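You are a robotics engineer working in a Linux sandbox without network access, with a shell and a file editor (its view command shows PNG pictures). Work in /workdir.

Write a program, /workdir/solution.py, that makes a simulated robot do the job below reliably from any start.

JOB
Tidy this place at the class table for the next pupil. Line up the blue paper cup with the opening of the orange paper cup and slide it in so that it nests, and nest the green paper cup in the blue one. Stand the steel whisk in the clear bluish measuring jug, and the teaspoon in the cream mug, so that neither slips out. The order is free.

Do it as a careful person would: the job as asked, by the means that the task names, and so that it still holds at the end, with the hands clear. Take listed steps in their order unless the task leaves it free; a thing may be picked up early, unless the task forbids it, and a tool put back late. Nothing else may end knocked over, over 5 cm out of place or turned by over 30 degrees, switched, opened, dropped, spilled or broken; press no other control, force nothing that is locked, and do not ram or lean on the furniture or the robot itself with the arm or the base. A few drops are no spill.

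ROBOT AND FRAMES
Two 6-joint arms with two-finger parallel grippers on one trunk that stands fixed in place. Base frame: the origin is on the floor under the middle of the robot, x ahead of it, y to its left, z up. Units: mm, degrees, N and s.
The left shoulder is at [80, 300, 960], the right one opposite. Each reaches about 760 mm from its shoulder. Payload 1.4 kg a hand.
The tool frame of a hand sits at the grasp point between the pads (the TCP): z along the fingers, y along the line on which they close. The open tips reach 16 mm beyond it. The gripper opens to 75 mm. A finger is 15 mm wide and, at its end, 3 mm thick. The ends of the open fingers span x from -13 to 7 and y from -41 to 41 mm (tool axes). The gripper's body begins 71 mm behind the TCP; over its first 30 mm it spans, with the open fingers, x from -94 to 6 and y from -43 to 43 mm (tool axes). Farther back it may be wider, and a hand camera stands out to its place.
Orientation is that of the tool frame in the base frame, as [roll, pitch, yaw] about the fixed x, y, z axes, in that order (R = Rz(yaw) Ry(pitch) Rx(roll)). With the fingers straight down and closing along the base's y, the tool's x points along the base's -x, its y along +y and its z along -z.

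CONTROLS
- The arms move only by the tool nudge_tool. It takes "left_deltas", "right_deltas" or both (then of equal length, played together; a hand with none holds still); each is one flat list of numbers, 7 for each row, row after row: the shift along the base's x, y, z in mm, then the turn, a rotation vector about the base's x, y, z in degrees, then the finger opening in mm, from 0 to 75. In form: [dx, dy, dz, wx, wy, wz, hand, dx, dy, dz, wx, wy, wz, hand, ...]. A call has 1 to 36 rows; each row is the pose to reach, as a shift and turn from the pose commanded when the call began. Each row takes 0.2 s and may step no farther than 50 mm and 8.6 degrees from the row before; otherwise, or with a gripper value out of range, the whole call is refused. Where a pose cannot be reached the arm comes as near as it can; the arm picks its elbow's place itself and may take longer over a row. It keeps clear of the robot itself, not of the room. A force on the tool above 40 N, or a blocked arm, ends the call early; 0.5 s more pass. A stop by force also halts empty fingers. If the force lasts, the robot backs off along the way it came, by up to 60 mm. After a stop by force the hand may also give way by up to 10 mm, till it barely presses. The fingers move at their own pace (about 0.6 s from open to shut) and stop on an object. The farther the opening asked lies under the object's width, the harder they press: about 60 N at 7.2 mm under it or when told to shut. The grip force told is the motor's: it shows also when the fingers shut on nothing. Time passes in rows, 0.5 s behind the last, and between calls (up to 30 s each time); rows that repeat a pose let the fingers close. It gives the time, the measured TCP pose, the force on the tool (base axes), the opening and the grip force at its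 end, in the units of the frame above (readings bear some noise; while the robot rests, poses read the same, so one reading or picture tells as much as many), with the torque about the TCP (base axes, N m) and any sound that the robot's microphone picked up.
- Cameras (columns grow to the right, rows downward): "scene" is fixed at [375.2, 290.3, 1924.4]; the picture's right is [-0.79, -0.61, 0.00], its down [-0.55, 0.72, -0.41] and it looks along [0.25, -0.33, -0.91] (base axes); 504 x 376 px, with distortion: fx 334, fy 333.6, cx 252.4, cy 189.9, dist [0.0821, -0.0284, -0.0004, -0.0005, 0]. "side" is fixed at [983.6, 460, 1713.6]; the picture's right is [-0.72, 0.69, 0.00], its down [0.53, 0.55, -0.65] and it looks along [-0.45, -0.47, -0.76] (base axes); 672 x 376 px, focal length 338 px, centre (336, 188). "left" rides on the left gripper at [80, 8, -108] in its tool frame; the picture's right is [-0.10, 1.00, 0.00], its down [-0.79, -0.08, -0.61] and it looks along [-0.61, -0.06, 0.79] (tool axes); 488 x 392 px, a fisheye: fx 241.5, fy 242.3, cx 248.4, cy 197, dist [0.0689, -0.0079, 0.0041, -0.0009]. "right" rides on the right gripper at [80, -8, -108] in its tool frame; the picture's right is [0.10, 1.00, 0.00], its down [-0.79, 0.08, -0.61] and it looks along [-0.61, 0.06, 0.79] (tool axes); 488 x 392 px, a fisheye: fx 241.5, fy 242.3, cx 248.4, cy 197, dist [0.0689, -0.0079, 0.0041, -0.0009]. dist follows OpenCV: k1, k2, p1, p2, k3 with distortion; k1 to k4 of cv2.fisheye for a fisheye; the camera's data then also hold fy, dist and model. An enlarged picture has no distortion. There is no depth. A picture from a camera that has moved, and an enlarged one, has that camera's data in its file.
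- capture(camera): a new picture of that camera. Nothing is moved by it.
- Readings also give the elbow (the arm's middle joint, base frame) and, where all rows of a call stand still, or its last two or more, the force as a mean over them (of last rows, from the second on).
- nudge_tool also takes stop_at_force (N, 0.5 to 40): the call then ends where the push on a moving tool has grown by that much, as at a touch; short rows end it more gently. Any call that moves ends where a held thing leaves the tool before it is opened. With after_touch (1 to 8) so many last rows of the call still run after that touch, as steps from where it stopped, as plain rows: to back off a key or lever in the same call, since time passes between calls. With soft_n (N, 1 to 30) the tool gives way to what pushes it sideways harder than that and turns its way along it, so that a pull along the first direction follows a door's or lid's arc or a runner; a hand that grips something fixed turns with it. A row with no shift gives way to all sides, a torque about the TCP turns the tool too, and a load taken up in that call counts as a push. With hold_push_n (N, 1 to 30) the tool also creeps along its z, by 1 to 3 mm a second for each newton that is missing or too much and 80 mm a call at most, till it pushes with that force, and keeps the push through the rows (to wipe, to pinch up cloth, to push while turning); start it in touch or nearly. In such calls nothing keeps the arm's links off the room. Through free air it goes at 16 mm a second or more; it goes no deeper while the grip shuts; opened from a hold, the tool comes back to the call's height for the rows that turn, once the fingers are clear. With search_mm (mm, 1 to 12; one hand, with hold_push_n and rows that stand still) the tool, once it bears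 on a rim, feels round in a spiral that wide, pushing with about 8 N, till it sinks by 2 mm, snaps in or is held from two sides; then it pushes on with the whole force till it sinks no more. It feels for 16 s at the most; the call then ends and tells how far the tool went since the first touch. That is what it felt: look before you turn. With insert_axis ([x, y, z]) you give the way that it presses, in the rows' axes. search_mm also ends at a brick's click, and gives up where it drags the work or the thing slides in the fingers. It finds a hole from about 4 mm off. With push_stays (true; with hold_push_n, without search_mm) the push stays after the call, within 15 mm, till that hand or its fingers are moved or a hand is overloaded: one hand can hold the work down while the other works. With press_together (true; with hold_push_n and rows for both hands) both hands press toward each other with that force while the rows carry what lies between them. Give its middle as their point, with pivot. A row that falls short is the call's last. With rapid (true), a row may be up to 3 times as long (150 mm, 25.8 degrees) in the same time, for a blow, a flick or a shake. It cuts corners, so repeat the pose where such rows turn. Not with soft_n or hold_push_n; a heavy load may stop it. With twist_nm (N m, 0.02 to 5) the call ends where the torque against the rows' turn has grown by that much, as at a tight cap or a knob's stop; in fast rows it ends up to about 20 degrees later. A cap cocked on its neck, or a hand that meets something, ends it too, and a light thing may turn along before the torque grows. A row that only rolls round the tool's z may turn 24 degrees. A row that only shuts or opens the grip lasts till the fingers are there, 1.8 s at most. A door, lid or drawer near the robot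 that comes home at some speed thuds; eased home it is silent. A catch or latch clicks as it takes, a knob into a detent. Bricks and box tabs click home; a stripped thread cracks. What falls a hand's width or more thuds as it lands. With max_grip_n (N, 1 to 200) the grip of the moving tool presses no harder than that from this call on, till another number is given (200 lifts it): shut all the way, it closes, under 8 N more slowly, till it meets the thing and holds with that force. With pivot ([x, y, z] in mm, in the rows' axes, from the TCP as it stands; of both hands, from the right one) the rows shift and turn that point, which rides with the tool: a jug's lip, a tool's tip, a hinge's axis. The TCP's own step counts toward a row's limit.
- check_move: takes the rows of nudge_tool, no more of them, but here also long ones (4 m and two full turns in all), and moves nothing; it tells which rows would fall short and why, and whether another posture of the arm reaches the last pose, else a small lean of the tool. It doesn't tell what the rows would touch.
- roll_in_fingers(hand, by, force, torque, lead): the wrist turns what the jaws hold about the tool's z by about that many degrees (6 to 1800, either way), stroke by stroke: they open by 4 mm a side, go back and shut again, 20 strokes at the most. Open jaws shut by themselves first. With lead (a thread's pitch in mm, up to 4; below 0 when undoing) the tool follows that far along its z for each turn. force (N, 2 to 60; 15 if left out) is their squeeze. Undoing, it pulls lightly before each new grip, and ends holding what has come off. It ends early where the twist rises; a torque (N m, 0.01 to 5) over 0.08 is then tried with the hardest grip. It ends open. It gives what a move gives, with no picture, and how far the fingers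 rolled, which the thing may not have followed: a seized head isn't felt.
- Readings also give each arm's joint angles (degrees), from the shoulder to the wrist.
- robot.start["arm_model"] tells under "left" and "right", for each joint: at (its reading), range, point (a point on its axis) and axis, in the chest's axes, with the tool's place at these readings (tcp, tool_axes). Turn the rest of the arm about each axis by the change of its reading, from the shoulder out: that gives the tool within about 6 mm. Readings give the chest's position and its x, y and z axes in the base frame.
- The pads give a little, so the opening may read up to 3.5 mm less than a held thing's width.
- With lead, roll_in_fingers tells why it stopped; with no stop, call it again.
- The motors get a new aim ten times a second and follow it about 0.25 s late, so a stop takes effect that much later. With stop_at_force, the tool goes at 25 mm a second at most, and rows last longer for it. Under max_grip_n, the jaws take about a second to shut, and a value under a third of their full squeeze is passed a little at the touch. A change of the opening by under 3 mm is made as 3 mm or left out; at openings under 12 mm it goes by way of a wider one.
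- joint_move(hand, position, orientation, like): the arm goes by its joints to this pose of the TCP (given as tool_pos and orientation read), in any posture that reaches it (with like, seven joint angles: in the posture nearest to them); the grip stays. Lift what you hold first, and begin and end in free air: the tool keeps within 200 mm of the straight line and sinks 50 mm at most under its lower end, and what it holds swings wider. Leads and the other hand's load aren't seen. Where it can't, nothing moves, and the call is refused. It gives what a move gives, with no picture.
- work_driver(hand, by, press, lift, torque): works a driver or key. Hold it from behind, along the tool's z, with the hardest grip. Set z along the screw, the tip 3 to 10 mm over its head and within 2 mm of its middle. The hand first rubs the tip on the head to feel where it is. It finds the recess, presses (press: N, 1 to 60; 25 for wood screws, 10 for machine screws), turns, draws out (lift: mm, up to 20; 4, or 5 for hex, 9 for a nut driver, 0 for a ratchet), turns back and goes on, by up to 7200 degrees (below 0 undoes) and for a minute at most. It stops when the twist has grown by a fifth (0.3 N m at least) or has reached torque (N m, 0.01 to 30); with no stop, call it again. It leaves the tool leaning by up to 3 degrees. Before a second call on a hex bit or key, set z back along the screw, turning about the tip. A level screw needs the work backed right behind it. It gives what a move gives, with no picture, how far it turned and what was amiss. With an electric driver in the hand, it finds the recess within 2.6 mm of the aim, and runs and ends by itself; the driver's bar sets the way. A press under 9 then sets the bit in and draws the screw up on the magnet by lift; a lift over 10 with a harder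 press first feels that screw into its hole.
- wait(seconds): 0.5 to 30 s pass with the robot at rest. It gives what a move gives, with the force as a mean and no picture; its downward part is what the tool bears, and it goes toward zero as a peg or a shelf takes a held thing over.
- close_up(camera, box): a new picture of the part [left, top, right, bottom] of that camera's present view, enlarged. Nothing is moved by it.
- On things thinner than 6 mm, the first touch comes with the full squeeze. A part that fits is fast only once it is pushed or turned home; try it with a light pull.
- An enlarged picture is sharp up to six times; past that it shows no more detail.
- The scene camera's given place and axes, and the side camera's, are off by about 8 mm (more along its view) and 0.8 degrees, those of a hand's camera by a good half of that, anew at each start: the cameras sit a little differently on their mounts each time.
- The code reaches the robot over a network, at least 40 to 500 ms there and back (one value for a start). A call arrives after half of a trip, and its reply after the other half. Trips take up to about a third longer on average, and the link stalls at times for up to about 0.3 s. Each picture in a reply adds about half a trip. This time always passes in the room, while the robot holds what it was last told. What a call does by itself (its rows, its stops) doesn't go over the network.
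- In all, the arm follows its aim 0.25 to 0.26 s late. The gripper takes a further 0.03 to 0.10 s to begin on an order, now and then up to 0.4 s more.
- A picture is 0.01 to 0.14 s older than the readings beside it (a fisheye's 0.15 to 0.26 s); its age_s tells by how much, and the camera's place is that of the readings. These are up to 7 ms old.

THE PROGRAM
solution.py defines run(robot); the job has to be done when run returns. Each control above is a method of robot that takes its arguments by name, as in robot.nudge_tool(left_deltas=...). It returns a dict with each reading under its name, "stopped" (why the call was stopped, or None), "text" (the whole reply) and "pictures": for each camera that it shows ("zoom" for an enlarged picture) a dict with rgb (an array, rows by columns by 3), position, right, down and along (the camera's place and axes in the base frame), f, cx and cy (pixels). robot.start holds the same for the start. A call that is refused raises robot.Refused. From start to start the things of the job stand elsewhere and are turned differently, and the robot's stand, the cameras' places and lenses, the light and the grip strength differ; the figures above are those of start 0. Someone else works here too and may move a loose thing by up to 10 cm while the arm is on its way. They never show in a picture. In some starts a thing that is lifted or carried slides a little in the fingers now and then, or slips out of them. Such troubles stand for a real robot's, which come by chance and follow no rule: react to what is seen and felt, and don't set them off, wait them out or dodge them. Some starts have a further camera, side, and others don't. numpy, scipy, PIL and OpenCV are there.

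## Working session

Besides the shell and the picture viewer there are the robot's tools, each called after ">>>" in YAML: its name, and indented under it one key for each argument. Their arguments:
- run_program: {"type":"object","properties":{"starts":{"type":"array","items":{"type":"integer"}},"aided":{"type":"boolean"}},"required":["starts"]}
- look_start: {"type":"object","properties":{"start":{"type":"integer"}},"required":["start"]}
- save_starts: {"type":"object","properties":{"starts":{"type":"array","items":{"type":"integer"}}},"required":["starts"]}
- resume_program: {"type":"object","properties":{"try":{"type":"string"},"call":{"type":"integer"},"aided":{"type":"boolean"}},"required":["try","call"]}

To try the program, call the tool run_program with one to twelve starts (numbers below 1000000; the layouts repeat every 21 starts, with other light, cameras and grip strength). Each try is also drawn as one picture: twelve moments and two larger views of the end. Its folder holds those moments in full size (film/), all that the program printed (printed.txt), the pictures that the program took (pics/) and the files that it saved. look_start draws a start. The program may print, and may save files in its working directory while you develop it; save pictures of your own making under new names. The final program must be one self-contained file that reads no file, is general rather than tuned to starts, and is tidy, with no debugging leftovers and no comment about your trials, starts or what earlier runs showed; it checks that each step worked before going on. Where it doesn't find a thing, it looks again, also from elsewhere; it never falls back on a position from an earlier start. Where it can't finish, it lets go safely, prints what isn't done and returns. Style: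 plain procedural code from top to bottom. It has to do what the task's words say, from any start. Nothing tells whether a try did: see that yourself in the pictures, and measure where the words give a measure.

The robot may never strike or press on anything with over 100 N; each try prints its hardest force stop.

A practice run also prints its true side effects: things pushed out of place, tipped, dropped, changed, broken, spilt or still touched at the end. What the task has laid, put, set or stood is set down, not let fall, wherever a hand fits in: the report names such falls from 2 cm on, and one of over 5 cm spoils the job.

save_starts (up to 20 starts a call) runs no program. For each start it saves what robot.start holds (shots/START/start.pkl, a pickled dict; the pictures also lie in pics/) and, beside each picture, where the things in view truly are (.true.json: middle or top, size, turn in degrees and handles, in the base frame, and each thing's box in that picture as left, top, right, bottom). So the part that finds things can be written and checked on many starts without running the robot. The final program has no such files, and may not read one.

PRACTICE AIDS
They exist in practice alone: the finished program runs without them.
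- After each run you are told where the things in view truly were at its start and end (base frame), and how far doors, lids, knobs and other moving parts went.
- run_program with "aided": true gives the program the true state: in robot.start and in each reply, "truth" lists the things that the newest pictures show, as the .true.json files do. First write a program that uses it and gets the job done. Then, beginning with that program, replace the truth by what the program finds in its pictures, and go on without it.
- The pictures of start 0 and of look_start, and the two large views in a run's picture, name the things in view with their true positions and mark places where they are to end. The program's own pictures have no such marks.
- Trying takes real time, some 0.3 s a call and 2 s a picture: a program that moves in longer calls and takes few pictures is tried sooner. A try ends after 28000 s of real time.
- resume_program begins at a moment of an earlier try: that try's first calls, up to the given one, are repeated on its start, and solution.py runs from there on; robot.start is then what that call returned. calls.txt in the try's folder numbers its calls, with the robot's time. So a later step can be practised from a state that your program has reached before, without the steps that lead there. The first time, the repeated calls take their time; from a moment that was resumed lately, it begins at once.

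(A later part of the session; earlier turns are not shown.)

View /workdir/v/a.png

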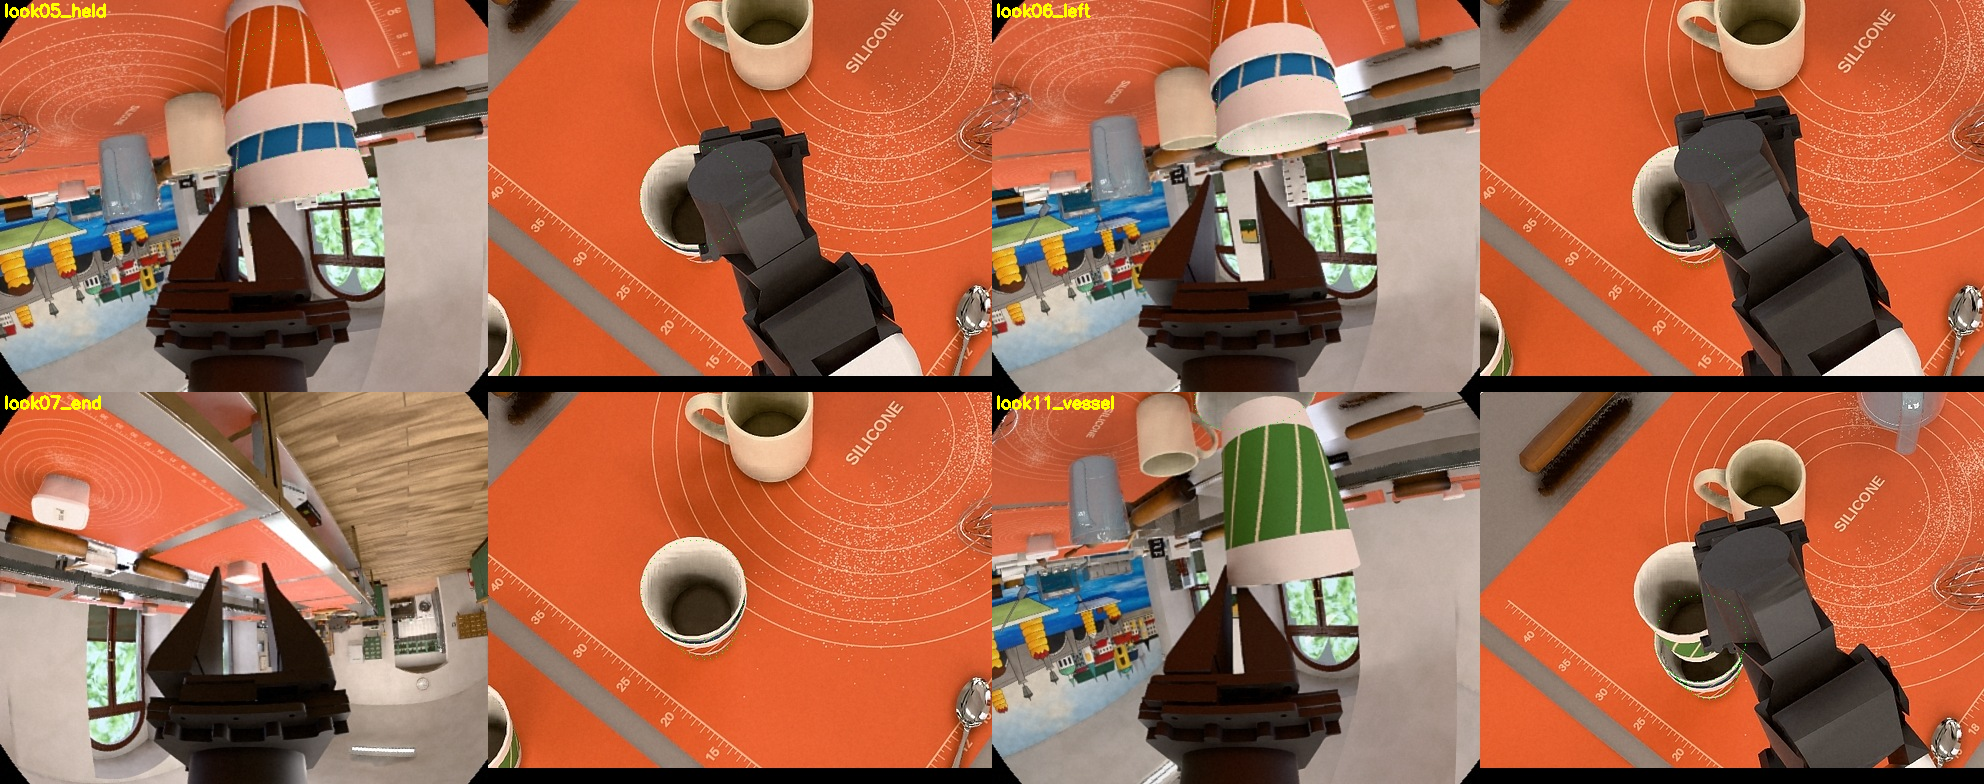

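```bash
cd /workdir && ls && wc -l src/*.py && cat src/10_geom.py src/20_arm.py
```

```text
cal_005_start2.pkl
cal_005_start7.pkl
dev.py
fit.py
fit2.py
gauge.pkl
lag.py
lc.py
meas.py
mk.sh
mont.py
pics
pool.py
reg.py
reg_005_start2.pkl
reg_005_start7.pkl
runs
shots
solution.py
src
start0
t.py
tools_list.py
tplan.py
truecam.py
tsearch.py
v
  162 src/10_geom.py
  187 src/20_arm.py
  247 src/30_calib.py
  208 src/40_find.py
  233 src/50_plan.py
  103 src/60_tasks.py
   39 src/base0.py
   52 src/cam0.py
   65 src/devwrap.py
   26 src/exp1.py
   29 src/exp2.py
   10 src/exp3.py
   12 src/exp4.py
    8 src/exp5.py
   51 src/kin0.py
 1432 total
"""Nest three paper cups, stand a whisk in a jug and a teaspoon in a mug.

The program first calibrates the arms against the overhead camera by matching hand
camera pictures to a map of the table. It then finds each thing by its shape, plans
reachable and collision-free moves, looks again just before each grasp and release,
and checks the result of every step. Lengths are in mm and angles in degrees.
"""
from itertools import permutations, product
from types import SimpleNamespace

import cv2
import numpy as np
from scipy.optimize import least_squares

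UP = np.array([0.0, 0.0, 1.0])
HANDS = ("left", "right")
SIDE = {"left": 1, "right": -1}

# The table top and the part of it that is searched (x from, x to, y from, y to).
TABLE = 851.0
AREA = (230, 960, -640, 640)


# ---------------------------------------------------------------- geometry

def unit(v):
    return np.asarray(v, float) / max(np.linalg.norm(v), 1e-9)


def cross(a, b):
    return np.array([a[1] * b[2] - a[2] * b[1], a[2] * b[0] - a[0] * b[2], a[0] * b[1] - a[1] * b[0]])


def turn(vector):
    """Rotation matrix of a rotation vector."""
    return cv2.Rodrigues(np.radians(np.asarray(vector, float)))[0]


def turn_of(matrix):
    """Rotation vector of a rotation matrix."""
    return np.degrees(cv2.Rodrigues(matrix)[0].ravel())


def heading(azimuth):
    return np.array([np.cos(np.radians(azimuth)), np.sin(np.radians(azimuth)), 0.0])


def azimuth_of(v):
    return np.degrees(np.arctan2(v[1], v[0]))


def angle_between(a, b):
    return np.degrees(np.arccos(np.clip(unit(a) @ unit(b), -1, 1)))


def aim(azimuth, pitch, roll=0.0):
    """Tool axes with the fingers toward the azimuth, pitched down from level."""
    y = heading(azimuth + 90)
    z = turn(y * pitch) @ heading(azimuth)
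    return np.column_stack([cross(y, z), y, z]) @ turn([0, 0, roll])


def blend(a, b, share):
    """The pose that lies the given share of the way from pose a to pose b."""
    return a[0] + (b[0] - a[0]) * share, turn(turn_of(b[1] @ a[1].T) * share) @ a[1]


def blur(image, sigma):
    return cv2.GaussianBlur(image, (0, 0), sigma)


def disc(radius):
    return cv2.getStructuringElement(cv2.MORPH_ELLIPSE, (2 * radius + 1, 2 * radius + 1))


# ---------------------------------------------------------------- cameras

def picture_of(reply):
    return with_axes(next(iter(reply["pictures"].values())))


def with_axes(picture):
    u, _, vt = np.linalg.svd(np.column_stack([picture["right"], picture["down"], picture["along"]]))
    return dict(picture, position=np.asarray(picture["position"], float), axes=u @ vt)


def shifted(camera, error):
    """The camera turned by error[:3] and moved by error[3:]."""
    return dict(camera, axes=turn(error[:3]) @ camera["axes"], position=camera["position"] + error[3:])


def project(camera, points):
    """Pixels of points of the base frame."""
    local = (np.asarray(points, float) - camera["position"]) @ camera["axes"]
    x, y, z = local[..., 0], local[..., 1], local[..., 2]
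    if camera.get("model") == "fisheye":
        r = np.maximum(np.hypot(x, y), 1e-9)
        angle = np.minimum(np.arctan2(r, z), 1.6)
        gain = angle * fisheye_gain(camera, angle) / r
        x, y = x * gain, y * gain
    else:
        x, y = x / np.maximum(z, 1), y / np.maximum(z, 1)
        if camera.get("model") == "radial":
            x, y = distort(camera, x, y)
    return np.stack([camera["cx"] + camera["f"] * x, camera["cy"] + camera.get("fy", camera["f"]) * y], -1)


def fisheye_gain(camera, angle):
    k, a2 = camera["dist"], angle * angle
    return 1 + a2 * (k[0] + a2 * (k[1] + a2 * (k[2] + a2 * k[3])))


def distort(camera, x, y):
    k1, k2, p1, p2, k3 = camera["dist"]
    r2 = np.minimum(x * x + y * y, 2)
    gain = 1 + r2 * (k1 + r2 * (k2 + r2 * k3))
    return (x * gain + 2 * p1 * x * y + p2 * (r2 + 2 * x * x),
            y * gain + 2 * p2 * x * y + p1 * (r2 + 2 * y * y))


def sight_lines(camera, pixels):
    """Directions (base frame) through pixels of a fisheye or an undistorted picture."""
    x = (pixels[..., 0] - camera["cx"]) / camera["f"]
    y = (pixels[..., 1] - camera["cy"]) / camera.get("fy", camera["f"])
    z = np.ones_like(x)
    if camera.get("model") == "fisheye":
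        r = angle = np.maximum(np.hypot(x, y), 1e-9)
        for _ in range(6):
            angle = r / fisheye_gain(camera, angle)
        z = r / np.tan(angle)
    lines = np.stack([x, y, z], -1)
    return lines / np.linalg.norm(lines, axis=-1, keepdims=True) @ camera["axes"].T


def on_level(origin, lines, height):
    """Where sight lines meet the level plane at this height."""
    return origin + lines * ((height - origin[2]) / np.minimum(lines[..., 2:], -0.01))


def pixel_grid(camera):
    rows, columns = camera["rgb"].shape[:2]
    return np.stack(np.meshgrid(np.arange(columns), np.arange(rows)), -1).astype(float)


def level_grid(box, height, step=1.0):
    """Points of a level plane; rows run along x and columns along y."""
    x, y = np.meshgrid(np.arange(box[0], box[1], step), np.arange(box[2], box[3], step), indexing="ij")
    return np.stack([x, y, np.full_like(x, height)], -1)


def sample(camera, points, image):
    """Values of an image of this camera at a 2-d array of points, and which are in view."""
    pixels = project(camera, points).astype(np.float32)
    u, v = pixels[..., 0], pixels[..., 1]
    inside = (u >= 0) & (u <= image.shape[1] - 1) & (v >= 0) & (v <= image.shape[0] - 1)
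    return cv2.remap(image, u, v, cv2.INTER_LINEAR, borderMode=cv2.BORDER_REPLICATE), inside


def paleness(rgb):
    """Near 1 for white and grey, near 0.3 for the orange mats, whatever the brightness."""
    rgb = rgb.astype(np.float32) + 8
    return (rgb[..., 1] + rgb[..., 2]) / (2 * rgb[..., 0])


# ---------------------------------------------------------------- arm model

# Link lengths, the forearm's fixed bend and the TCP's place beside and beyond the wrist.
HIP, UPPER_ARM, FOREARM, WRIST, BEND = 20.0, 264.0, 252.3, 74.0, 13.77
TCP_ASIDE, TCP_BEYOND = 44.0, 166.3
JOINTS = [0, 1, 3, 4, 5, 6]
# How far each joint gives under gravity, in degrees per metre of lever.
SAG = np.array([0.0, 2.2, 2.0, 3.9, 10.6, 0.0])
# How far each joint trails its command through friction, in degrees.
FRICTION = np.array([0.22, 0.72, 0.48, 0.48, 0.37, 0.3])
# Expected size of an arm's errors: joint offsets, base turn and shift, camera turn and shift.
ARM_SPREAD = np.array([0.5, 0.8, 1.0, 4, 1.5, 2.5] + [0.4, 1.0, 0.3, 15, 5, 5] + [0.45] * 3 + [5] * 3)


def describe_arm(start, hand):
    model = start["arm_model"][hand]
    base = np.array(model["point"][0]) * [1, 1, 0] + start["chest position"]
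    camera = with_axes(start["pictures"][hand])
    position, axes = read_pose(start, hand)
    limits = np.array(model["range"], float)[JOINTS]
    limits[2, 0] = BEND + 8
    return SimpleNamespace(
        hand=hand, side=SIDE[hand], base=base, limits=limits, error=np.zeros(18),
        lens=((camera["position"] - position) @ axes, axes.T @ camera["axes"]),
        command=(position, axes), grip=75.0, tips=None, held=None)


def read_pose(reading, hand):
    roll, pitch, yaw = reading[hand + "_orientation"]
    axes = turn([0, 0, yaw]) @ turn([0, pitch, 0]) @ turn([roll, 0, 0])
    return np.array(reading[hand + "_tool_pos"], float), axes


def ideal_chain(arm, q):
    """Shoulder, elbow, wrist, wrist crossing and TCP, and the tool's axes, of a faultless arm."""
    out = heading(-arm.side * q[0])
    angles = np.radians([q[1], q[1] + q[2] - BEND, q[1] + q[2] + q[3], q[1] + q[2] + q[3] + 90])
    upper, fore, link, x0 = np.outer(np.sin(angles), out) + np.outer(np.cos(angles), UP)
    swing, roll = np.radians([arm.side * (q[4] - 90), -arm.side * q[5]])
    z = link * np.cos(swing) + cross(UP, out) * np.sin(swing)
    x = x0 * np.cos(roll) + cross(z, x0) * np.sin(roll)
    links = [arm.base + HIP * out, UPPER_ARM * upper, FOREARM * fore, WRIST * link, TCP_ASIDE * x + TCP_BEYOND * z]
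    return np.cumsum(links, 0), np.column_stack([x, cross(z, x), z])


def ideal_joints(arm, position, axes):
    """Joint angles of a faultless arm for a pose; out of reach shows as a straight elbow."""
    x, z = axes[:, 0], axes[:, 2]
    centre = position - TCP_ASIDE * x - TCP_BEYOND * z - arm.base
    azimuth = azimuth_of(centre)
    out = heading(azimuth)
    link = np.arctan2(z @ out, z[2]) % (2 * np.pi)
    swing = np.arcsin(np.clip(z @ cross(UP, out), -1, 1))
    reach, rise = centre @ out - HIP - WRIST * np.sin(link), centre[2] - WRIST * np.cos(link)
    cosine = (reach ** 2 + rise ** 2 - UPPER_ARM ** 2 - FOREARM ** 2) / (2 * UPPER_ARM * FOREARM)
    elbow = np.arccos(np.clip(cosine, -1, 1))
    shoulder = np.arctan2(reach, rise) - np.arctan2(FOREARM * np.sin(elbow), UPPER_ARM + FOREARM * np.cos(elbow))
    x0 = out * np.cos(link) - UP * np.sin(link)
    roll = np.arctan2(x @ cross(z, x0), x @ x0)
    shoulder, elbow, link, swing, roll = np.degrees([shoulder, elbow, link, swing, roll])
    return np.array([-arm.side * azimuth, shoulder, elbow + BEND, link - shoulder - elbow - BEND,
                     90 + arm.side * swing, -arm.side * roll])


def joint_slip(arm, q):
    """True joint angles less those that the motors read."""
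    (shoulder, elbow, wrist, centre, _), axes = ideal_chain(arm, q)
    out, load = heading(-arm.side * q[0]), axes @ [54.0, 0, 70]
    swing_axis = arm.side * cross(unit(centre - wrist), cross(UP, out))
    levers = np.array([0, (centre - shoulder) @ out, (centre - elbow) @ out, (centre + load - wrist) @ out,
                       cross(UP, load) @ swing_axis, 0]) / 1000
    return arm.error[:6] + SAG * levers


def chain(arm, q):
    """Like ideal_chain, for true joint angles on the arm's true base."""
    points, axes = ideal_chain(arm, q)
    tilt = turn(arm.error[6:9])
    return (points - arm.base) @ tilt.T + arm.base + arm.error[9:12], tilt @ axes


def pose_at(arm, q):
    points, axes = chain(arm, q)
    return points[-1], axes


def joints_for(arm, pose):
    """True joint angles for a true pose."""
    tilt = turn(arm.error[6:9])
    return ideal_joints(arm, (pose[0] - arm.base - arm.error[9:12]) @ tilt + arm.base, tilt.T @ pose[1])


def true_joints(arm, pose_read):
    q = ideal_joints(arm, *pose_read)
    return q + joint_slip(arm, q)


def pose_to_command(arm, q):
    points, axes = ideal_chain(arm, q - joint_slip(arm, q - arm.error[:6]))
    return points[-1], axes


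def joint_room(arm, q):
    """Degrees left to the nearest joint limit."""
    q = q - arm.error[:6]
    return min((q - arm.limits[:, 0]).min(), (arm.limits[:, 1] - q).min())


def camera_on(arm, pose, picture):
    """The picture's camera as it truly sits on a hand at this pose."""
    return dict(picture, position=pose[0] + pose[1] @ (arm.lens[0] + arm.error[15:18]),
                axes=pose[1] @ turn(arm.error[12:15]) @ arm.lens[1])


def true_camera(arm, picture):
    axes = picture["axes"] @ arm.lens[1].T
    q = true_joints(arm, (picture["position"] - axes @ arm.lens[0], axes))
    return camera_on(arm, pose_at(arm, q), picture)


# ---------------------------------------------------------------- moving

def joints_now(s, arm):
    return true_joints(arm, read_pose(s.reading, arm.hand))


def pose_now(s, arm):
    return pose_at(arm, joints_now(s, arm))


def send(s, arm, poses, **options):
    """Command these poses, one a row; gives the reason of a stop, if there was one."""
    for first in range(0, len(poses), 18):
        rows, (position, axes) = poses[first:first + 18], arm.command
        flat = [float(v) for p, r in rows for v in (*(p - position), *turn_of(r @ axes.T), arm.grip)]
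        s.reading = s.robot.nudge_tool(**{arm.hand + "_deltas": flat}, **options)
        if s.reading["stopped"]:
            arm.command = read_pose(s.reading, arm.hand)
            return s.reading["stopped"]
        arm.command = rows[-1]
    return None


def follow(s, arm, postures, pace=40.0, urge=1.0):
    """Go through these postures by the joints, at about pace mm a row, leading each joint by its friction."""
    fine = []
    for a, b in zip([joints_now(s, arm)] + postures, postures):
        lead = urge * FRICTION * np.tanh((b - a) / 0.25)
        lead[2] = max(lead[2], BEND + 4 - b[2] + arm.error[2])
        fine += [pose_to_command(arm, q + lead) for q in np.linspace(a, b, 2 + int(np.abs(b - a).max() / 0.4))[1:]]
    fine = [blend(arm.command, fine[0], share) for share in np.linspace(0, 1, 12)] + fine
    poses = [arm.command]
    for last, pose in zip(fine, fine[1:]):
        if (np.linalg.norm(pose[0] - poses[-1][0]) > pace
                or np.linalg.norm(turn_of(pose[1] @ poses[-1][1].T)) > min(pace / 4, 8)):
            poses.append(last)
        if np.linalg.norm(pose[0] - poses[-1][0]) > 48 or np.linalg.norm(turn_of(pose[1] @ poses[-1][1].T)) > 8.4:
            poses.append(blend(last, pose, 0.5))
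    return send(s, arm, poses[1:] + [fine[-1]] * 2)


def miss(s, arm, q):
    """How far the hand is from where this posture would have it."""
    return np.linalg.norm(pose_at(arm, q)[0] - pose_now(s, arm)[0])


def reach(s, arm, q, pace, within):
    """Go to a posture, and urge the joints on where they have stuck short of it."""
    stopped = follow(s, arm, [q], pace)
    for urge in (1.2, 1.5):
        if not stopped and miss(s, arm, q) > within:
            stopped = follow(s, arm, [q], pace, urge)
    return stopped


def set_grip(s, arm, opening, **options):
    arm.grip = float(opening)
    send(s, arm, [arm.command] * 3, **options)
    return s.reading[arm.hand + "_grip_width"]


def relax(s, arm):
    """Command the hand to where it is, so that it doesn't spring when it lets go."""
    here = read_pose(s.reading, arm.hand)
    send(s, arm, [blend(arm.command, here, share) for share in (0.25, 0.5, 0.75, 1)])
```

```bash
cd /workdir && cat src/30_calib.py src/40_find.py
```

```text
# ---------------------------------------------------------------- calibration

SCENE_SPREAD = np.array([0.5, 0.5, 0.3, 5, 5, 10])
# The corner of an open fingertip that stands out in the hand camera's picture (tool axes).
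FINGERTIPS = np.array([[6.5, -39.2, 16.3], [6.5, 39.2, 16.3]])
# Views of the table for the left hand (x, y, z, azimuth, pitch, roll); the right mirrors them.
CALIBRATION_VIEWS = [
    (440, 170, 1080, -20, 65, 0), (480, 230, 1075, -10, 60, 80), (660, 160, 1075, -5, 28, 85),
    (610, 130, 1070, -15, 42, 0), (470, 0, 1075, -25, 45, -80), (400, 60, 1075, -65, 50, -15)]
PARKED = np.array([-62.0, -12, 82, 72, 90, 0])


def scene_camera(s, picture):
    return shifted(picture, s.scene_error)


def zoom(s, middle, width, height):
    """An enlarged part of the overhead picture, as it is taken (uncorrected)."""
    rows, columns = s.scene["rgb"].shape[:2]
    width, height = min(width, columns), min(height, rows)
    left, top = np.clip(middle[0] - width / 2, 0, columns - width), np.clip(middle[1] - height / 2, 0, rows - height)
    return picture_of(s.robot.close_up(camera="scene", box=[int(v) for v in (left, top, left + width, top + height)]))


def photograph_table(s):
    """Overlapping overhead pictures of the work area, at about a pixel per millimetre."""
    rows, columns = s.scene["rgb"].shape[:2]
    pixels = project(s.scene, level_grid((AREA[0] + 80, AREA[1] - 80, AREA[2] + 120, AREA[3] - 120), TABLE, 25))
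    pixels = pixels[(pixels > 0).all(-1) & (pixels < [columns, rows]).all(-1)]
    size = np.array([columns, rows]) * s.scene["f"] / (s.scene["position"][2] - TABLE + 100)
    low, high = pixels.min(0), pixels.max(0)
    counts = np.maximum(np.ceil((high - low - 0.1 * size) / (0.9 * size)), 1).astype(int)
    middles = [np.linspace(a + w / 2, b - w / 2, n) for a, b, w, n in zip(low, high, size, counts)]
    return [zoom(s, middle, *size) for middle in product(*middles)
            if (np.abs(pixels - middle) < 0.42 * size).all(-1).sum() > 8]


def mosaic(cameras, points):
    """The pictures laid over these points, with their exposures evened out, and what is covered."""
    total, weight = np.zeros(points.shape, np.float32), np.zeros(points.shape[:2], np.float32)
    for camera in cameras:
        colour, inside = sample(camera, points, camera["rgb"])
        colour, shared = colour.astype(np.float32) + 1, inside & (weight > 0)
        if shared.sum() > 500:
            colour *= np.median(total[shared] / weight[shared][:, None] / colour[shared], 0)
        share = np.minimum(cv2.distanceTransform(inside.astype(np.uint8), cv2.DIST_L2, 3), 30)
        total += colour * share[..., None]
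        weight += share
    return total / np.maximum(weight, 1e-6)[..., None], weight > 0


def mat_pixels(rgb):
    return (paleness(rgb) < 0.56) & (rgb[..., 0] > 70) & (rgb[..., 1] < 0.56 * rgb[..., 0])


def map_table(s):
    """A top view of the mats' print, against which the hand cameras find their places."""
    rgb, covered = mosaic([scene_camera(s, tile) for tile in s.tiles], level_grid(AREA, TABLE))
    mats = cv2.morphologyEx((mat_pixels(rgb) & covered).astype(np.uint8), cv2.MORPH_OPEN, disc(3))
    usable = cv2.dilate(cv2.morphologyEx(mats, cv2.MORPH_CLOSE, disc(7)), disc(5)) & covered
    wide = cv2.morphologyEx(cv2.morphologyEx(mats, cv2.MORPH_CLOSE, disc(7)), cv2.MORPH_OPEN, np.ones((70, 70)))
    rows = np.flatnonzero(wide.sum(1) > 100)
    top = np.zeros_like(mats)
    top[max(rows[0] - 60, 0):rows[-1]] = 1
    s.table = SimpleNamespace(print=blur(np.minimum(paleness(rgb), 0.75), 0.8), usable=usable.astype(np.uint8), top=top,
                              camera=scene_camera(s, s.scene), error=s.scene_error.copy())


def contrast(image, mask, sigma):
    """The image's detail at one scale, evened out to the same strength everywhere."""
    mask = mask.astype(np.float32)

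    def mean(values, width):
        return blur(values * mask, width) / (blur(mask, width) + 1e-3)

    detail = mean(image, sigma) - mean(image, 2.5 * sigma)
    return detail / np.sqrt(mean(detail * detail, 5 * sigma) + 0.008 ** 2) * mask


def lit_pixels(picture):
    return cv2.erode((picture["rgb"].max(-1) > 60).astype(np.uint8), disc(2))


def seen_sharply(camera, points):
    """Table points that are near enough, and not seen at too flat an angle."""
    return ((points - camera["position"]) ** 2).sum(-1) < 1200 * (camera["position"][2] - TABLE)


def rough_places(s, camera, pivot, wide):
    """The likeliest errors of a hand camera's place, by sliding its top view over the table map."""
    step, reach = 2, 30 if wide else 10
    grid = level_grid(AREA, TABLE, step)[reach:-reach, reach:-reach]
    table = contrast(cv2.resize(s.table.print, None, fx=1 / step, fy=1 / step, interpolation=cv2.INTER_AREA),
                     s.table.usable[::step, ::step], 1.2)
    image = np.dstack([np.minimum(paleness(camera["rgb"]), 0.75), lit_pixels(camera)]).astype(np.float32)
    sideways, found = unit(cross(UP, pivot - s.arms["left"].base * [1, np.sign(pivot[1]) or 1, 1])), []
    tries = product(np.arange(-10, 11, 2.5), (-2.5, 0, 2.5), (-16, 0, 16)) if wide else product((-1.5, 0, 1.5), [0], [0])
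    for tilt, twist, lift in tries:
        rotation = sideways * tilt + UP * twist
        lever = camera["position"] - pivot
        error = np.r_[rotation, turn(rotation) @ lever - lever + UP * lift]
        view, inside = sample(shifted(camera, error), grid, image)
        mask = inside & (view[..., 1] > 0.9) & seen_sharply(camera, grid)
        scores = cv2.matchTemplate(table, contrast(view[..., 0], mask, 1.2), cv2.TM_CCORR)
        _, score, _, (column, row) = cv2.minMaxLoc(scores)
        found.append((score, error + np.array([0, 0, 0, row - reach, column - reach, 0]) * step))
    return [error for _, error in sorted(found, key=lambda f: -f[0])[:3 if wide else 1]]


def match_patches(s, camera, lines, sigma):
    """Pair patches of a hand picture with the table map: pixels, table points and their weights."""
    points = on_level(camera["position"], lines @ camera["axes"].T, TABLE)
    u, v = (points[..., 1] - AREA[2]).astype(np.float32), (points[..., 0] - AREA[0]).astype(np.float32)
    mask = cv2.remap(s.table.usable, u, v, cv2.INTER_NEAREST) & lit_pixels(camera) & seen_sharply(camera, points)
    expected = contrast(cv2.remap(s.table.print, u, v, cv2.INTER_LINEAR), mask, sigma)
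    seen = contrast(np.minimum(paleness(camera["rgb"]), 0.75), mask, sigma)
    core = cv2.erode(mask, disc(1))
    slope_v, slope_u = np.gradient((expected + seen) / 2) * core

    def cells(values):
        return cv2.blur(values.astype(np.float32), (21, 21))[8::16, 8::16]

    likeness = cells(expected * seen) / np.sqrt(cells(expected ** 2) * cells(seen ** 2) + 1e-3)
    keep = (likeness > (0.6 if sigma < 1.2 else 0.25)) & (cells(core) > 0.4)
    slopes = (slope_u, slope_v)
    tensor = np.stack([np.stack([cells(a * b)[keep] for a in slopes], -1) for b in slopes], -1)
    pull = np.stack([cells(a * (expected - seen))[keep] for a in slopes], -1)
    size = np.trace(tensor, axis1=1, axis2=2)[:, None, None] + 1e-9
    tensor, pull = tensor / size + 0.01 * np.eye(2), pull / size[:, 0]
    pixels = pixel_grid(camera)[8::16, 8::16][keep] + np.linalg.solve(tensor, pull[..., None])[..., 0]
    return pixels, points[8::16, 8::16][keep], np.linalg.cholesky(tensor) * likeness[keep][:, None, None] ** 2


def patch_misfit(camera, pixels, points, weights):
    return np.einsum("ni,nij->nj", project(camera, points) - pixels, weights)


def register(s, arm, picture, wide):
    """Match a hand picture to the table map; gives the patches that agree, or None."""
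    camera = true_camera(arm, picture)
    lines = sight_lines(dict(camera, axes=np.eye(3)), pixel_grid(camera))
    pivot, best = camera["position"] - camera["axes"] @ arm.lens[1].T @ arm.lens[0], None
    for error in rough_places(s, camera, pivot, wide):
        for sigma in (3, 3, 2, 2, 2, 1.3, 1.3, 0.9, 0.9):
            patches = match_patches(s, shifted(camera, error), lines, sigma)
            if len(patches[0]) < 10:
                break
            error = least_squares(
                lambda e, e0=error: np.r_[patch_misfit(shifted(camera, e), *patches).ravel(), (e - e0) / [3, 3, 3, 10, 10, 10]],
                error, loss="soft_l1", f_scale=0.3 * sigma, max_nfev=8).x
        else:
            agree = np.linalg.norm(patch_misfit(shifted(camera, error), *patches), axis=1) < 0.5
            if agree.sum() >= 40 and (best is None or agree.sum() > len(best[0])):
                best = [part[agree] for part in patches]
    if best is None:
        return None
    lines = (best[1] - s.table.camera["position"]) @ s.table.camera["axes"]
    return SimpleNamespace(arm=arm, picture=picture, pixels=best[0], scene_lines=lines, weights=best[2])


def find_fingertips(arm, pictures):
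    """Pixels of the open fingertips: the tops of the two wedges that never show the mat's colour."""
    rgb = np.array([blur(picture["rgb"].astype(np.float32), 0.6) for picture in pictures])
    redness = (rgb[..., 0] - rgb[..., 2]).max(0)
    tips = []
    for u, v in project(camera_on(arm, (np.zeros(3), np.eye(3)), pictures[0]), FINGERTIPS).astype(int):
        window = redness[v - 22:v + 36, u - 24:u + 25]
        _, labels = cv2.connectedComponents((window < 0.5 * np.percentile(window, 70)).astype(np.uint8))
        finger = np.bincount(labels[-1], minlength=2)[1:].argmax() + 1
        rows, columns = np.nonzero(labels == finger)
        if len(rows) < 40 or rows.min() == 0 or (rows < rows.min() + 4).sum() > 30:
            return None
        top = rows < rows.min() + 2
        tips.append([u - 24 + columns[top].mean(), v - 22 + rows.min() - 0.5])
    return np.array(tips)


def view_misfit(s, view):
    scene = scene_camera(s, s.scene)
    points = on_level(scene["position"], view.scene_lines @ scene["axes"].T, TABLE)
    return patch_misfit(true_camera(view.arm, view.picture), view.pixels, points, view.weights)


def adjust(s):
    """Fit the errors of the overhead camera and of both arms to all registered views."""
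    spread = np.r_[SCENE_SPREAD, ARM_SPREAD, ARM_SPREAD]

    def misfit(values):
        s.scene_error, s.arms["left"].error, s.arms["right"].error = np.split(values * spread, [6, 24])
        parts = [values] + [view_misfit(s, view).ravel() / 1.5 for view in s.views]
        for arm in s.arms.values():
            if arm.tips is not None:
                camera = camera_on(arm, (np.zeros(3), np.eye(3)), s.first[arm.hand])
                parts.append((project(camera, FINGERTIPS) - arm.tips).ravel() / 0.7)
        return np.concatenate(parts)

    start = np.r_[s.scene_error, s.arms["left"].error, s.arms["right"].error] / spread
    misfit(least_squares(misfit, start, method="lm", max_nfev=400).x)


def parked(arm):
    return PARKED + arm.error[:6]


def raise_hands(s):
    """Lift both hands straight up, tipping them no more than their reach needs, and swing them aside."""
    for arm in s.arms.values():
        position, axes = pose_now(s, arm)
        sideways, path = unit(cross(position - arm.base, UP)), []
        for lift in range(20, 201, 20):
            tipped = [joints_for(arm, (position + UP * lift, turn(sideways * tip) @ axes)) for tip in range(60)]
            path += [q for q in tipped if joint_room(arm, q) > 4][:1]
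        follow(s, arm, path + [parked(arm)])


def calibrate(s, arm):
    """Look at the mats from several postures and fit the arm's errors; tells whether it worked."""
    pictures = []
    for x, y, z, azimuth, pitch, roll in CALIBRATION_VIEWS:
        q = joints_for(arm, (np.array([x, y * arm.side, z]), aim(azimuth * arm.side, pitch, roll * arm.side)))
        q = np.clip(q, arm.limits[:, 0] + 3, arm.limits[:, 1] - 10)
        follow(s, arm, [q])
        pictures.append(hand_picture(s, arm))
        known = sum(view.arm is arm for view in s.views)
        view = register(s, arm, pictures[-1], wide=known < 1) or register(s, arm, pictures[-1], wide=True)
        if view:
            s.views.append(view)
            adjust(s)
    arm.tips = find_fingertips(arm, pictures)
    adjust(s)
    follow(s, arm, [parked(arm)])
    return sum(view.arm is arm for view in s.views) >= 3


def hand_picture(s, arm):
    s.reading = s.robot.wait(seconds=0.5)
    return picture_of(s.robot.capture(camera=arm.hand))


def begin(robot):
    start = robot.start
    return SimpleNamespace(
        robot=robot, reading=start, scene=with_axes(start["pictures"]["scene"]), scene_error=np.zeros(6),
        first={hand: with_axes(start["pictures"][hand]) for hand in HANDS},
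        arms={hand: describe_arm(start, hand) for hand in HANDS}, views=[], things={})


# ---------------------------------------------------------------- finding things

# Each thing as (height, radius) along its own z, from the end that is lowest when it stands.
PROFILES = {
    "cup": np.array([[0, 27.5], [80, 37], [82, 39], [101, 41]]),
    "mug": np.array([[0, 39.0], [95, 39.0]]),
    "jug": np.array([[0, 50.0], [145, 60.0]]),
    "whisk": np.array([[0, 1], [3, 9], [10, 16], [22, 23], [43, 26.5], [65, 24.5], [100, 16.5], [140, 7],
                       [161, 4], [162, 7], [169, 10], [274, 10], [275, 3], [287, 3.0]]),
    "teaspoon": np.array([[0, 1], [2, 5.5], [8, 10.5], [16, 13.3], [23, 14], [30, 13.3], [38, 10.5], [44, 5.5],
                          [47, 2], [80, 2.7], [125, 4.3], [137, 4.2], [140, 1.5]])}
# Utensils: telling stretches of the outline (from, to, points), and the height of both ends as they lie.
PARTS = {"whisk": [(1, 24, 8), (35, 150, 14), (172, 272, 16)], "teaspoon": [(1, 13, 7), (32, 45, 7), (52, 137, 16)]}
ENDS = {"whisk": [(162, 6), (274, 8)], "teaspoon": [(139.5, 2.5)]}
LYING = {"whisk": (29.0, 9.0), "teaspoon": (12.0, 2.5)}
# Vessels: radii of the rim's edges, height of the inner floor, and how far the handle stands out.
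RIMS = {"cup": (41.0,), "mug": (35.5, 39.0), "jug": (60.0,)}
BANDS = {"cup": (0, 13, 81.5), "mug": (0,), "jug": (0,)}
FLOOR = {"cup": 33.0, "mug": 10.0, "jug": 7.0}
HANDLE = {"mug": 77.0, "jug": 108.0}
CUPS = ("blue cup", "orange cup", "green cup")
# Shares of red, green and blue in the three cups' colours, in cream and in grey.
COLOURS = np.array([[0.16, 0.35, 0.49], [0.6, 0.26, 0.14], [0.34, 0.48, 0.18], [0.4, 0.34, 0.26], [0.33, 0.32, 0.35]])


def make_thing(kind, position, axes):
    return SimpleNamespace(kind=kind, profile=PROFILES[kind], length=PROFILES[kind][-1, 0],
                           position=np.array(position, float), axes=axes, inside=None)


def lying(kind, x, y, azimuth):
    """A utensil on the table with its middle at x, y and its handle toward the azimuth."""
    length, (low, high) = PROFILES[kind][-1, 0], LYING[kind]
    axes = aim(azimuth, np.degrees(np.arcsin((low - high) / length)))
    return make_thing(kind, [x, y, TABLE + (low + high) / 2] - axes[:, 2] * length / 2, axes)


def along(thing, height):
    return thing.position + thing.axes[:, 2] * height


def radius_at(thing, height):
    return np.interp(height, *thing.profile.T)


def ring(radius, height, angles):
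    return np.stack(np.broadcast_arrays(radius * np.cos(angles), radius * np.sin(angles), height), -1)


def outline(thing, eye):
    """Points of the edges that show from the eye, their directions, and the part each belongs to."""
    eye = (eye - thing.position) @ thing.axes
    facing, away = np.arctan2(eye[1], eye[0]), max(np.hypot(eye[0], eye[1]), 1)
    curves = []
    for (low, high, count), side in product(PARTS.get(thing.kind, [(6, thing.length - 8, 14)]), (-1, 1)):
        height = np.linspace(low, high, count)
        radius = radius_at(thing, height)
        graze = (radius + np.gradient(radius, height) * (eye[2] - height)) / away
        if thing.kind in PARTS:
            curves.append(ring(radius, height, (facing if thing.kind == "whisk" else 0) + side * np.pi / 2))
        elif np.abs(graze).max() < 0.8:
            curves.append(ring(radius, height, facing + side * np.arccos(graze)))
    if thing.kind in PARTS:
        across = (facing if thing.kind == "whisk" else 0) + np.pi / 2
        curves += [ring(np.linspace(-half, half, 6), height, across) for height, half in ENDS[thing.kind]]
    else:
        curves += [ring(rim, thing.length, facing + quarter * np.pi / 2 + np.linspace(-0.72, 0.72, 12))
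                   for rim, quarter in product(RIMS[thing.kind], range(4) if eye[2] > thing.length + 15 else [0])]
        if abs(graze[0]) < 0.6:
            curves += [ring(radius_at(thing, height), height, facing + np.linspace(-1.1, 1.1, 12))
                       for height in BANDS[thing.kind]]
    directions = np.concatenate([np.gradient(curve, axis=0) for curve in curves])
    directions /= np.linalg.norm(directions, axis=1, keepdims=True)
    parts = np.concatenate([np.full(len(curve), i) for i, curve in enumerate(curves)])
    return np.concatenate(curves) @ thing.axes.T + thing.position, directions @ thing.axes.T, parts


def edge_field(rgb):
    """Edges as vectors of twice their direction's angle, about 1 long where an edge stands out."""
    down, right = np.gradient(blur(np.log(rgb.astype(np.float32) + 25), 0.9), axis=(0, 1))
    energy = (down * down + right * right).sum(-1)
    field = np.dstack([(down * down - right * right).sum(-1), -2 * (down * right).sum(-1)])
    return field / np.sqrt((energy + 1e-4) * (blur(energy, 4) + 2e-4))[..., None]


def doubled(steps):
    """Unit vectors of twice the angle of these steps in a picture."""
    u, v = steps[..., 0], steps[..., 1]
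    return np.stack([u * u - v * v, 2 * u * v], -1) / (u * u + v * v + 1e-12)[..., None]


def edge_support(camera, field, points, directions):
    """How well the picture bears out edges at these points (a 2-d array), and which are in view."""
    values, inside = sample(camera, points, field)
    steps = project(camera, points[:1] + directions) - project(camera, points[:1])
    return np.minimum((values * doubled(steps)).sum(-1), 1.5) * inside, inside


def with_edges(camera):
    return dict(camera, edges=edge_field(camera["rgb"]))


def likeness(thing, camera):
    """The support for each part of the thing's outline that is in the picture."""
    points, directions, parts = outline(thing, camera["position"])
    field = camera["edges"]
    supports = [edge_support(camera, np.roll(field, shift, (0, 1)), points[None], directions)
                for shift in ((0, 0), (1, 1), (1, -1), (-1, 1), (-1, -1))]
    values, inside = np.max([value[0] for value, _ in supports], 0), supports[0][1][0]
    return np.array([values[inside & (parts == i)].mean() for i in np.unique(parts) if inside[parts == i].mean() > 0.5])


def fit(thing, cameras, pivot, freedom):
    """Move the thing to where the pictures show it. Each row of freedom is a likely turn and shift."""
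    chance, freedom = np.random.default_rng(0), np.asarray(freedom, float)
    mean, cover = np.zeros(len(freedom)), np.eye(len(freedom))
    position, axes = thing.position, thing.axes
    for sigma in (4, 3, 2.5, 2, 1.5, 1, 1, 0.6, 0.6, 0.4):
        draws = np.vstack([mean, chance.multivariate_normal(mean, cover, 400)])
        steps = (draws - mean) @ freedom
        scores = -0.5 * (draws ** 2).sum(1)
        for camera in cameras:
            points, directions, _ = outline(thing, camera["position"])
            moved = points + steps[:, None, 3:] + np.cross(np.radians(steps[:, None, :3]), points - pivot - mean @ freedom[:, 3:])
            scores += edge_support(camera, blur(camera["edges"], sigma), moved, directions)[0].sum(1) * max(sigma, 1) / 2
        best = draws[np.argsort(-scores)[:25]]
        mean, cover = best.mean(0), np.cov(best.T) * 1.5 + np.eye(len(mean)) * 2e-4
        rotation, shift = turn((mean @ freedom)[:3]), (mean @ freedom)[3:]
        thing.position, thing.axes = pivot + shift + rotation @ (position - pivot), rotation @ axes


def fit_on_table(thing, cameras, spread=3.0):
    slides = [[0, 0, 0, spread, 0, 0], [0, 0, 0, 0, spread, 0]]
    fit(thing, cameras, along(thing, thing.length / 2), slides + [[0, 0, spread, 0, 0, 0]] * (thing.kind in PARTS))


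def search(s, cameras, shapes, height, count):
    """Slide shapes that lie about the origin over a top view; gives the best (score, x, y, shape's number)."""
    step, border = 1.5, 104
    rgb, covered = mosaic(cameras, level_grid(AREA, height, step / 2))
    field = edge_field(rgb) * cv2.erode(covered.astype(np.uint8), disc(4))[..., None]
    strength = np.linalg.norm(field, axis=-1) + 1e-6
    ways = doubled(ring(1, 0, np.arange(16) * np.pi / 16)).astype(np.float32)
    layers = [blur((np.maximum(field @ way / strength, 0) ** 4 - 0.19) * strength * 1.25, 1.0) for way in ways]
    layers.append(cv2.morphologyEx((~mat_pixels(rgb)).astype(np.uint8), cv2.MORPH_OPEN, disc(2)))
    layers = [np.pad(cv2.dilate(layer, disc(1))[::2, ::2], border) for layer in layers]
    rows, columns = np.array(layers[0].shape) - 2 * border

    def mean_at(points, numbers):
        cells = np.round(points[:, :2] / step).astype(int) + border
        return sum(layers[n][r:r + rows, c:c + columns] for n, (r, c) in zip(numbers, cells)) / len(cells)

    best, which = np.zeros((rows, columns), np.float32), np.zeros((rows, columns), int)
    for number, shape in enumerate(shapes):
        points, directions, parts = outline(shape, np.array([0, 0, 3000.0]))
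        chosen = (doubled(directions[:, 1::-1]) @ ways.T).argmax(1)
        logs = [np.log(np.maximum(mean_at(points[parts == p], chosen[parts == p]), 0.1)) for p in np.unique(parts)]
        total = np.exp(np.mean(logs, 0))
        if shape.kind in PARTS:
            stations = np.linspace(170, 270, 12) if shape.kind == "whisk" else np.linspace(8, 132, 12)
            total *= mean_at(np.array([along(shape, h) for h in stations]), [-1] * 12)
        which[total > best] = number
        best = np.maximum(best, total)
    best *= s.table.top[(np.arange(rows) * step).astype(int)][:, (np.arange(columns) * step).astype(int)]
    found = []
    for _ in range(count):
        row, column = np.unravel_index(best.argmax(), best.shape)
        found.append((best[row, column], AREA[0] + row * step, AREA[2] + column * step, which[row, column]))
        cv2.circle(best, (int(column), int(row)), 20, 0, -1)
    return found


def candidates(s, cameras, kind, count=5):
    """The likeliest places of a kind of thing on the table, best first, as (score, thing)."""
    if kind in PARTS:
        turns = np.arange(0, 360, 2 if kind == "whisk" else 3)
        found = search(s, cameras, [lying(kind, 0, 0, a) for a in turns], TABLE + np.mean(LYING[kind]), count)
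        return [(score, lying(kind, x, y, turns[i])) for score, x, y, i in found]
    shape = make_thing(kind, np.zeros(3), np.eye(3))
    found = search(s, cameras, [shape], TABLE + shape.length, count)
    return [(score, make_thing(kind, [x, y, TABLE], np.eye(3))) for score, x, y, _ in found]


def colour_votes(thing, cameras):
    """The shares of a vessel's wall that look blue, orange, green and cream."""
    seen = [np.zeros((0, 3))]
    for camera in cameras:
        eye = (camera["position"] - thing.position) @ thing.axes
        height, angle = np.meshgrid(np.linspace(25, 72, 8), np.arctan2(eye[1], eye[0]) + np.linspace(-0.6, 0.6, 8))
        rgb, inside = sample(camera, ring(radius_at(thing, height), height, angle) @ thing.axes.T + thing.position, camera["rgb"])
        seen.append(rgb[inside & (rgb.max(-1) > 35)] + 8.0)
    rgb = np.concatenate(seen)
    nearest = np.linalg.norm((rgb / rgb.sum(1, keepdims=True))[:, None] - COLOURS, axis=-1).argmin(1)
    return np.bincount(nearest, minlength=len(COLOURS))[:4] / max(len(rgb), 1)


def find_handle(thing, cameras):
    """The azimuth at which a handle hides the mat in most of the pictures."""
    reach = np.linspace(HANDLE[thing.kind] - 22, HANDLE[thing.kind] - 5, 6)
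    heights = thing.length - np.array([14, 14, 16, 19, 24, 34])
    angles = np.radians(np.arange(0, 360, 4))[:, None]
    points, open_mat = ring(reach, heights, angles) + thing.position, 0
    for camera in cameras:
        mat, inside = sample(camera, points, mat_pixels(camera["rgb"]).astype(np.float32))
        open_mat += (mat * inside).sum(1) * (1 if camera.get("model") == "fisheye" else 3)
    return 4.0 * (open_mat + np.roll(open_mat, 1) + np.roll(open_mat, -1)).argmin()
```

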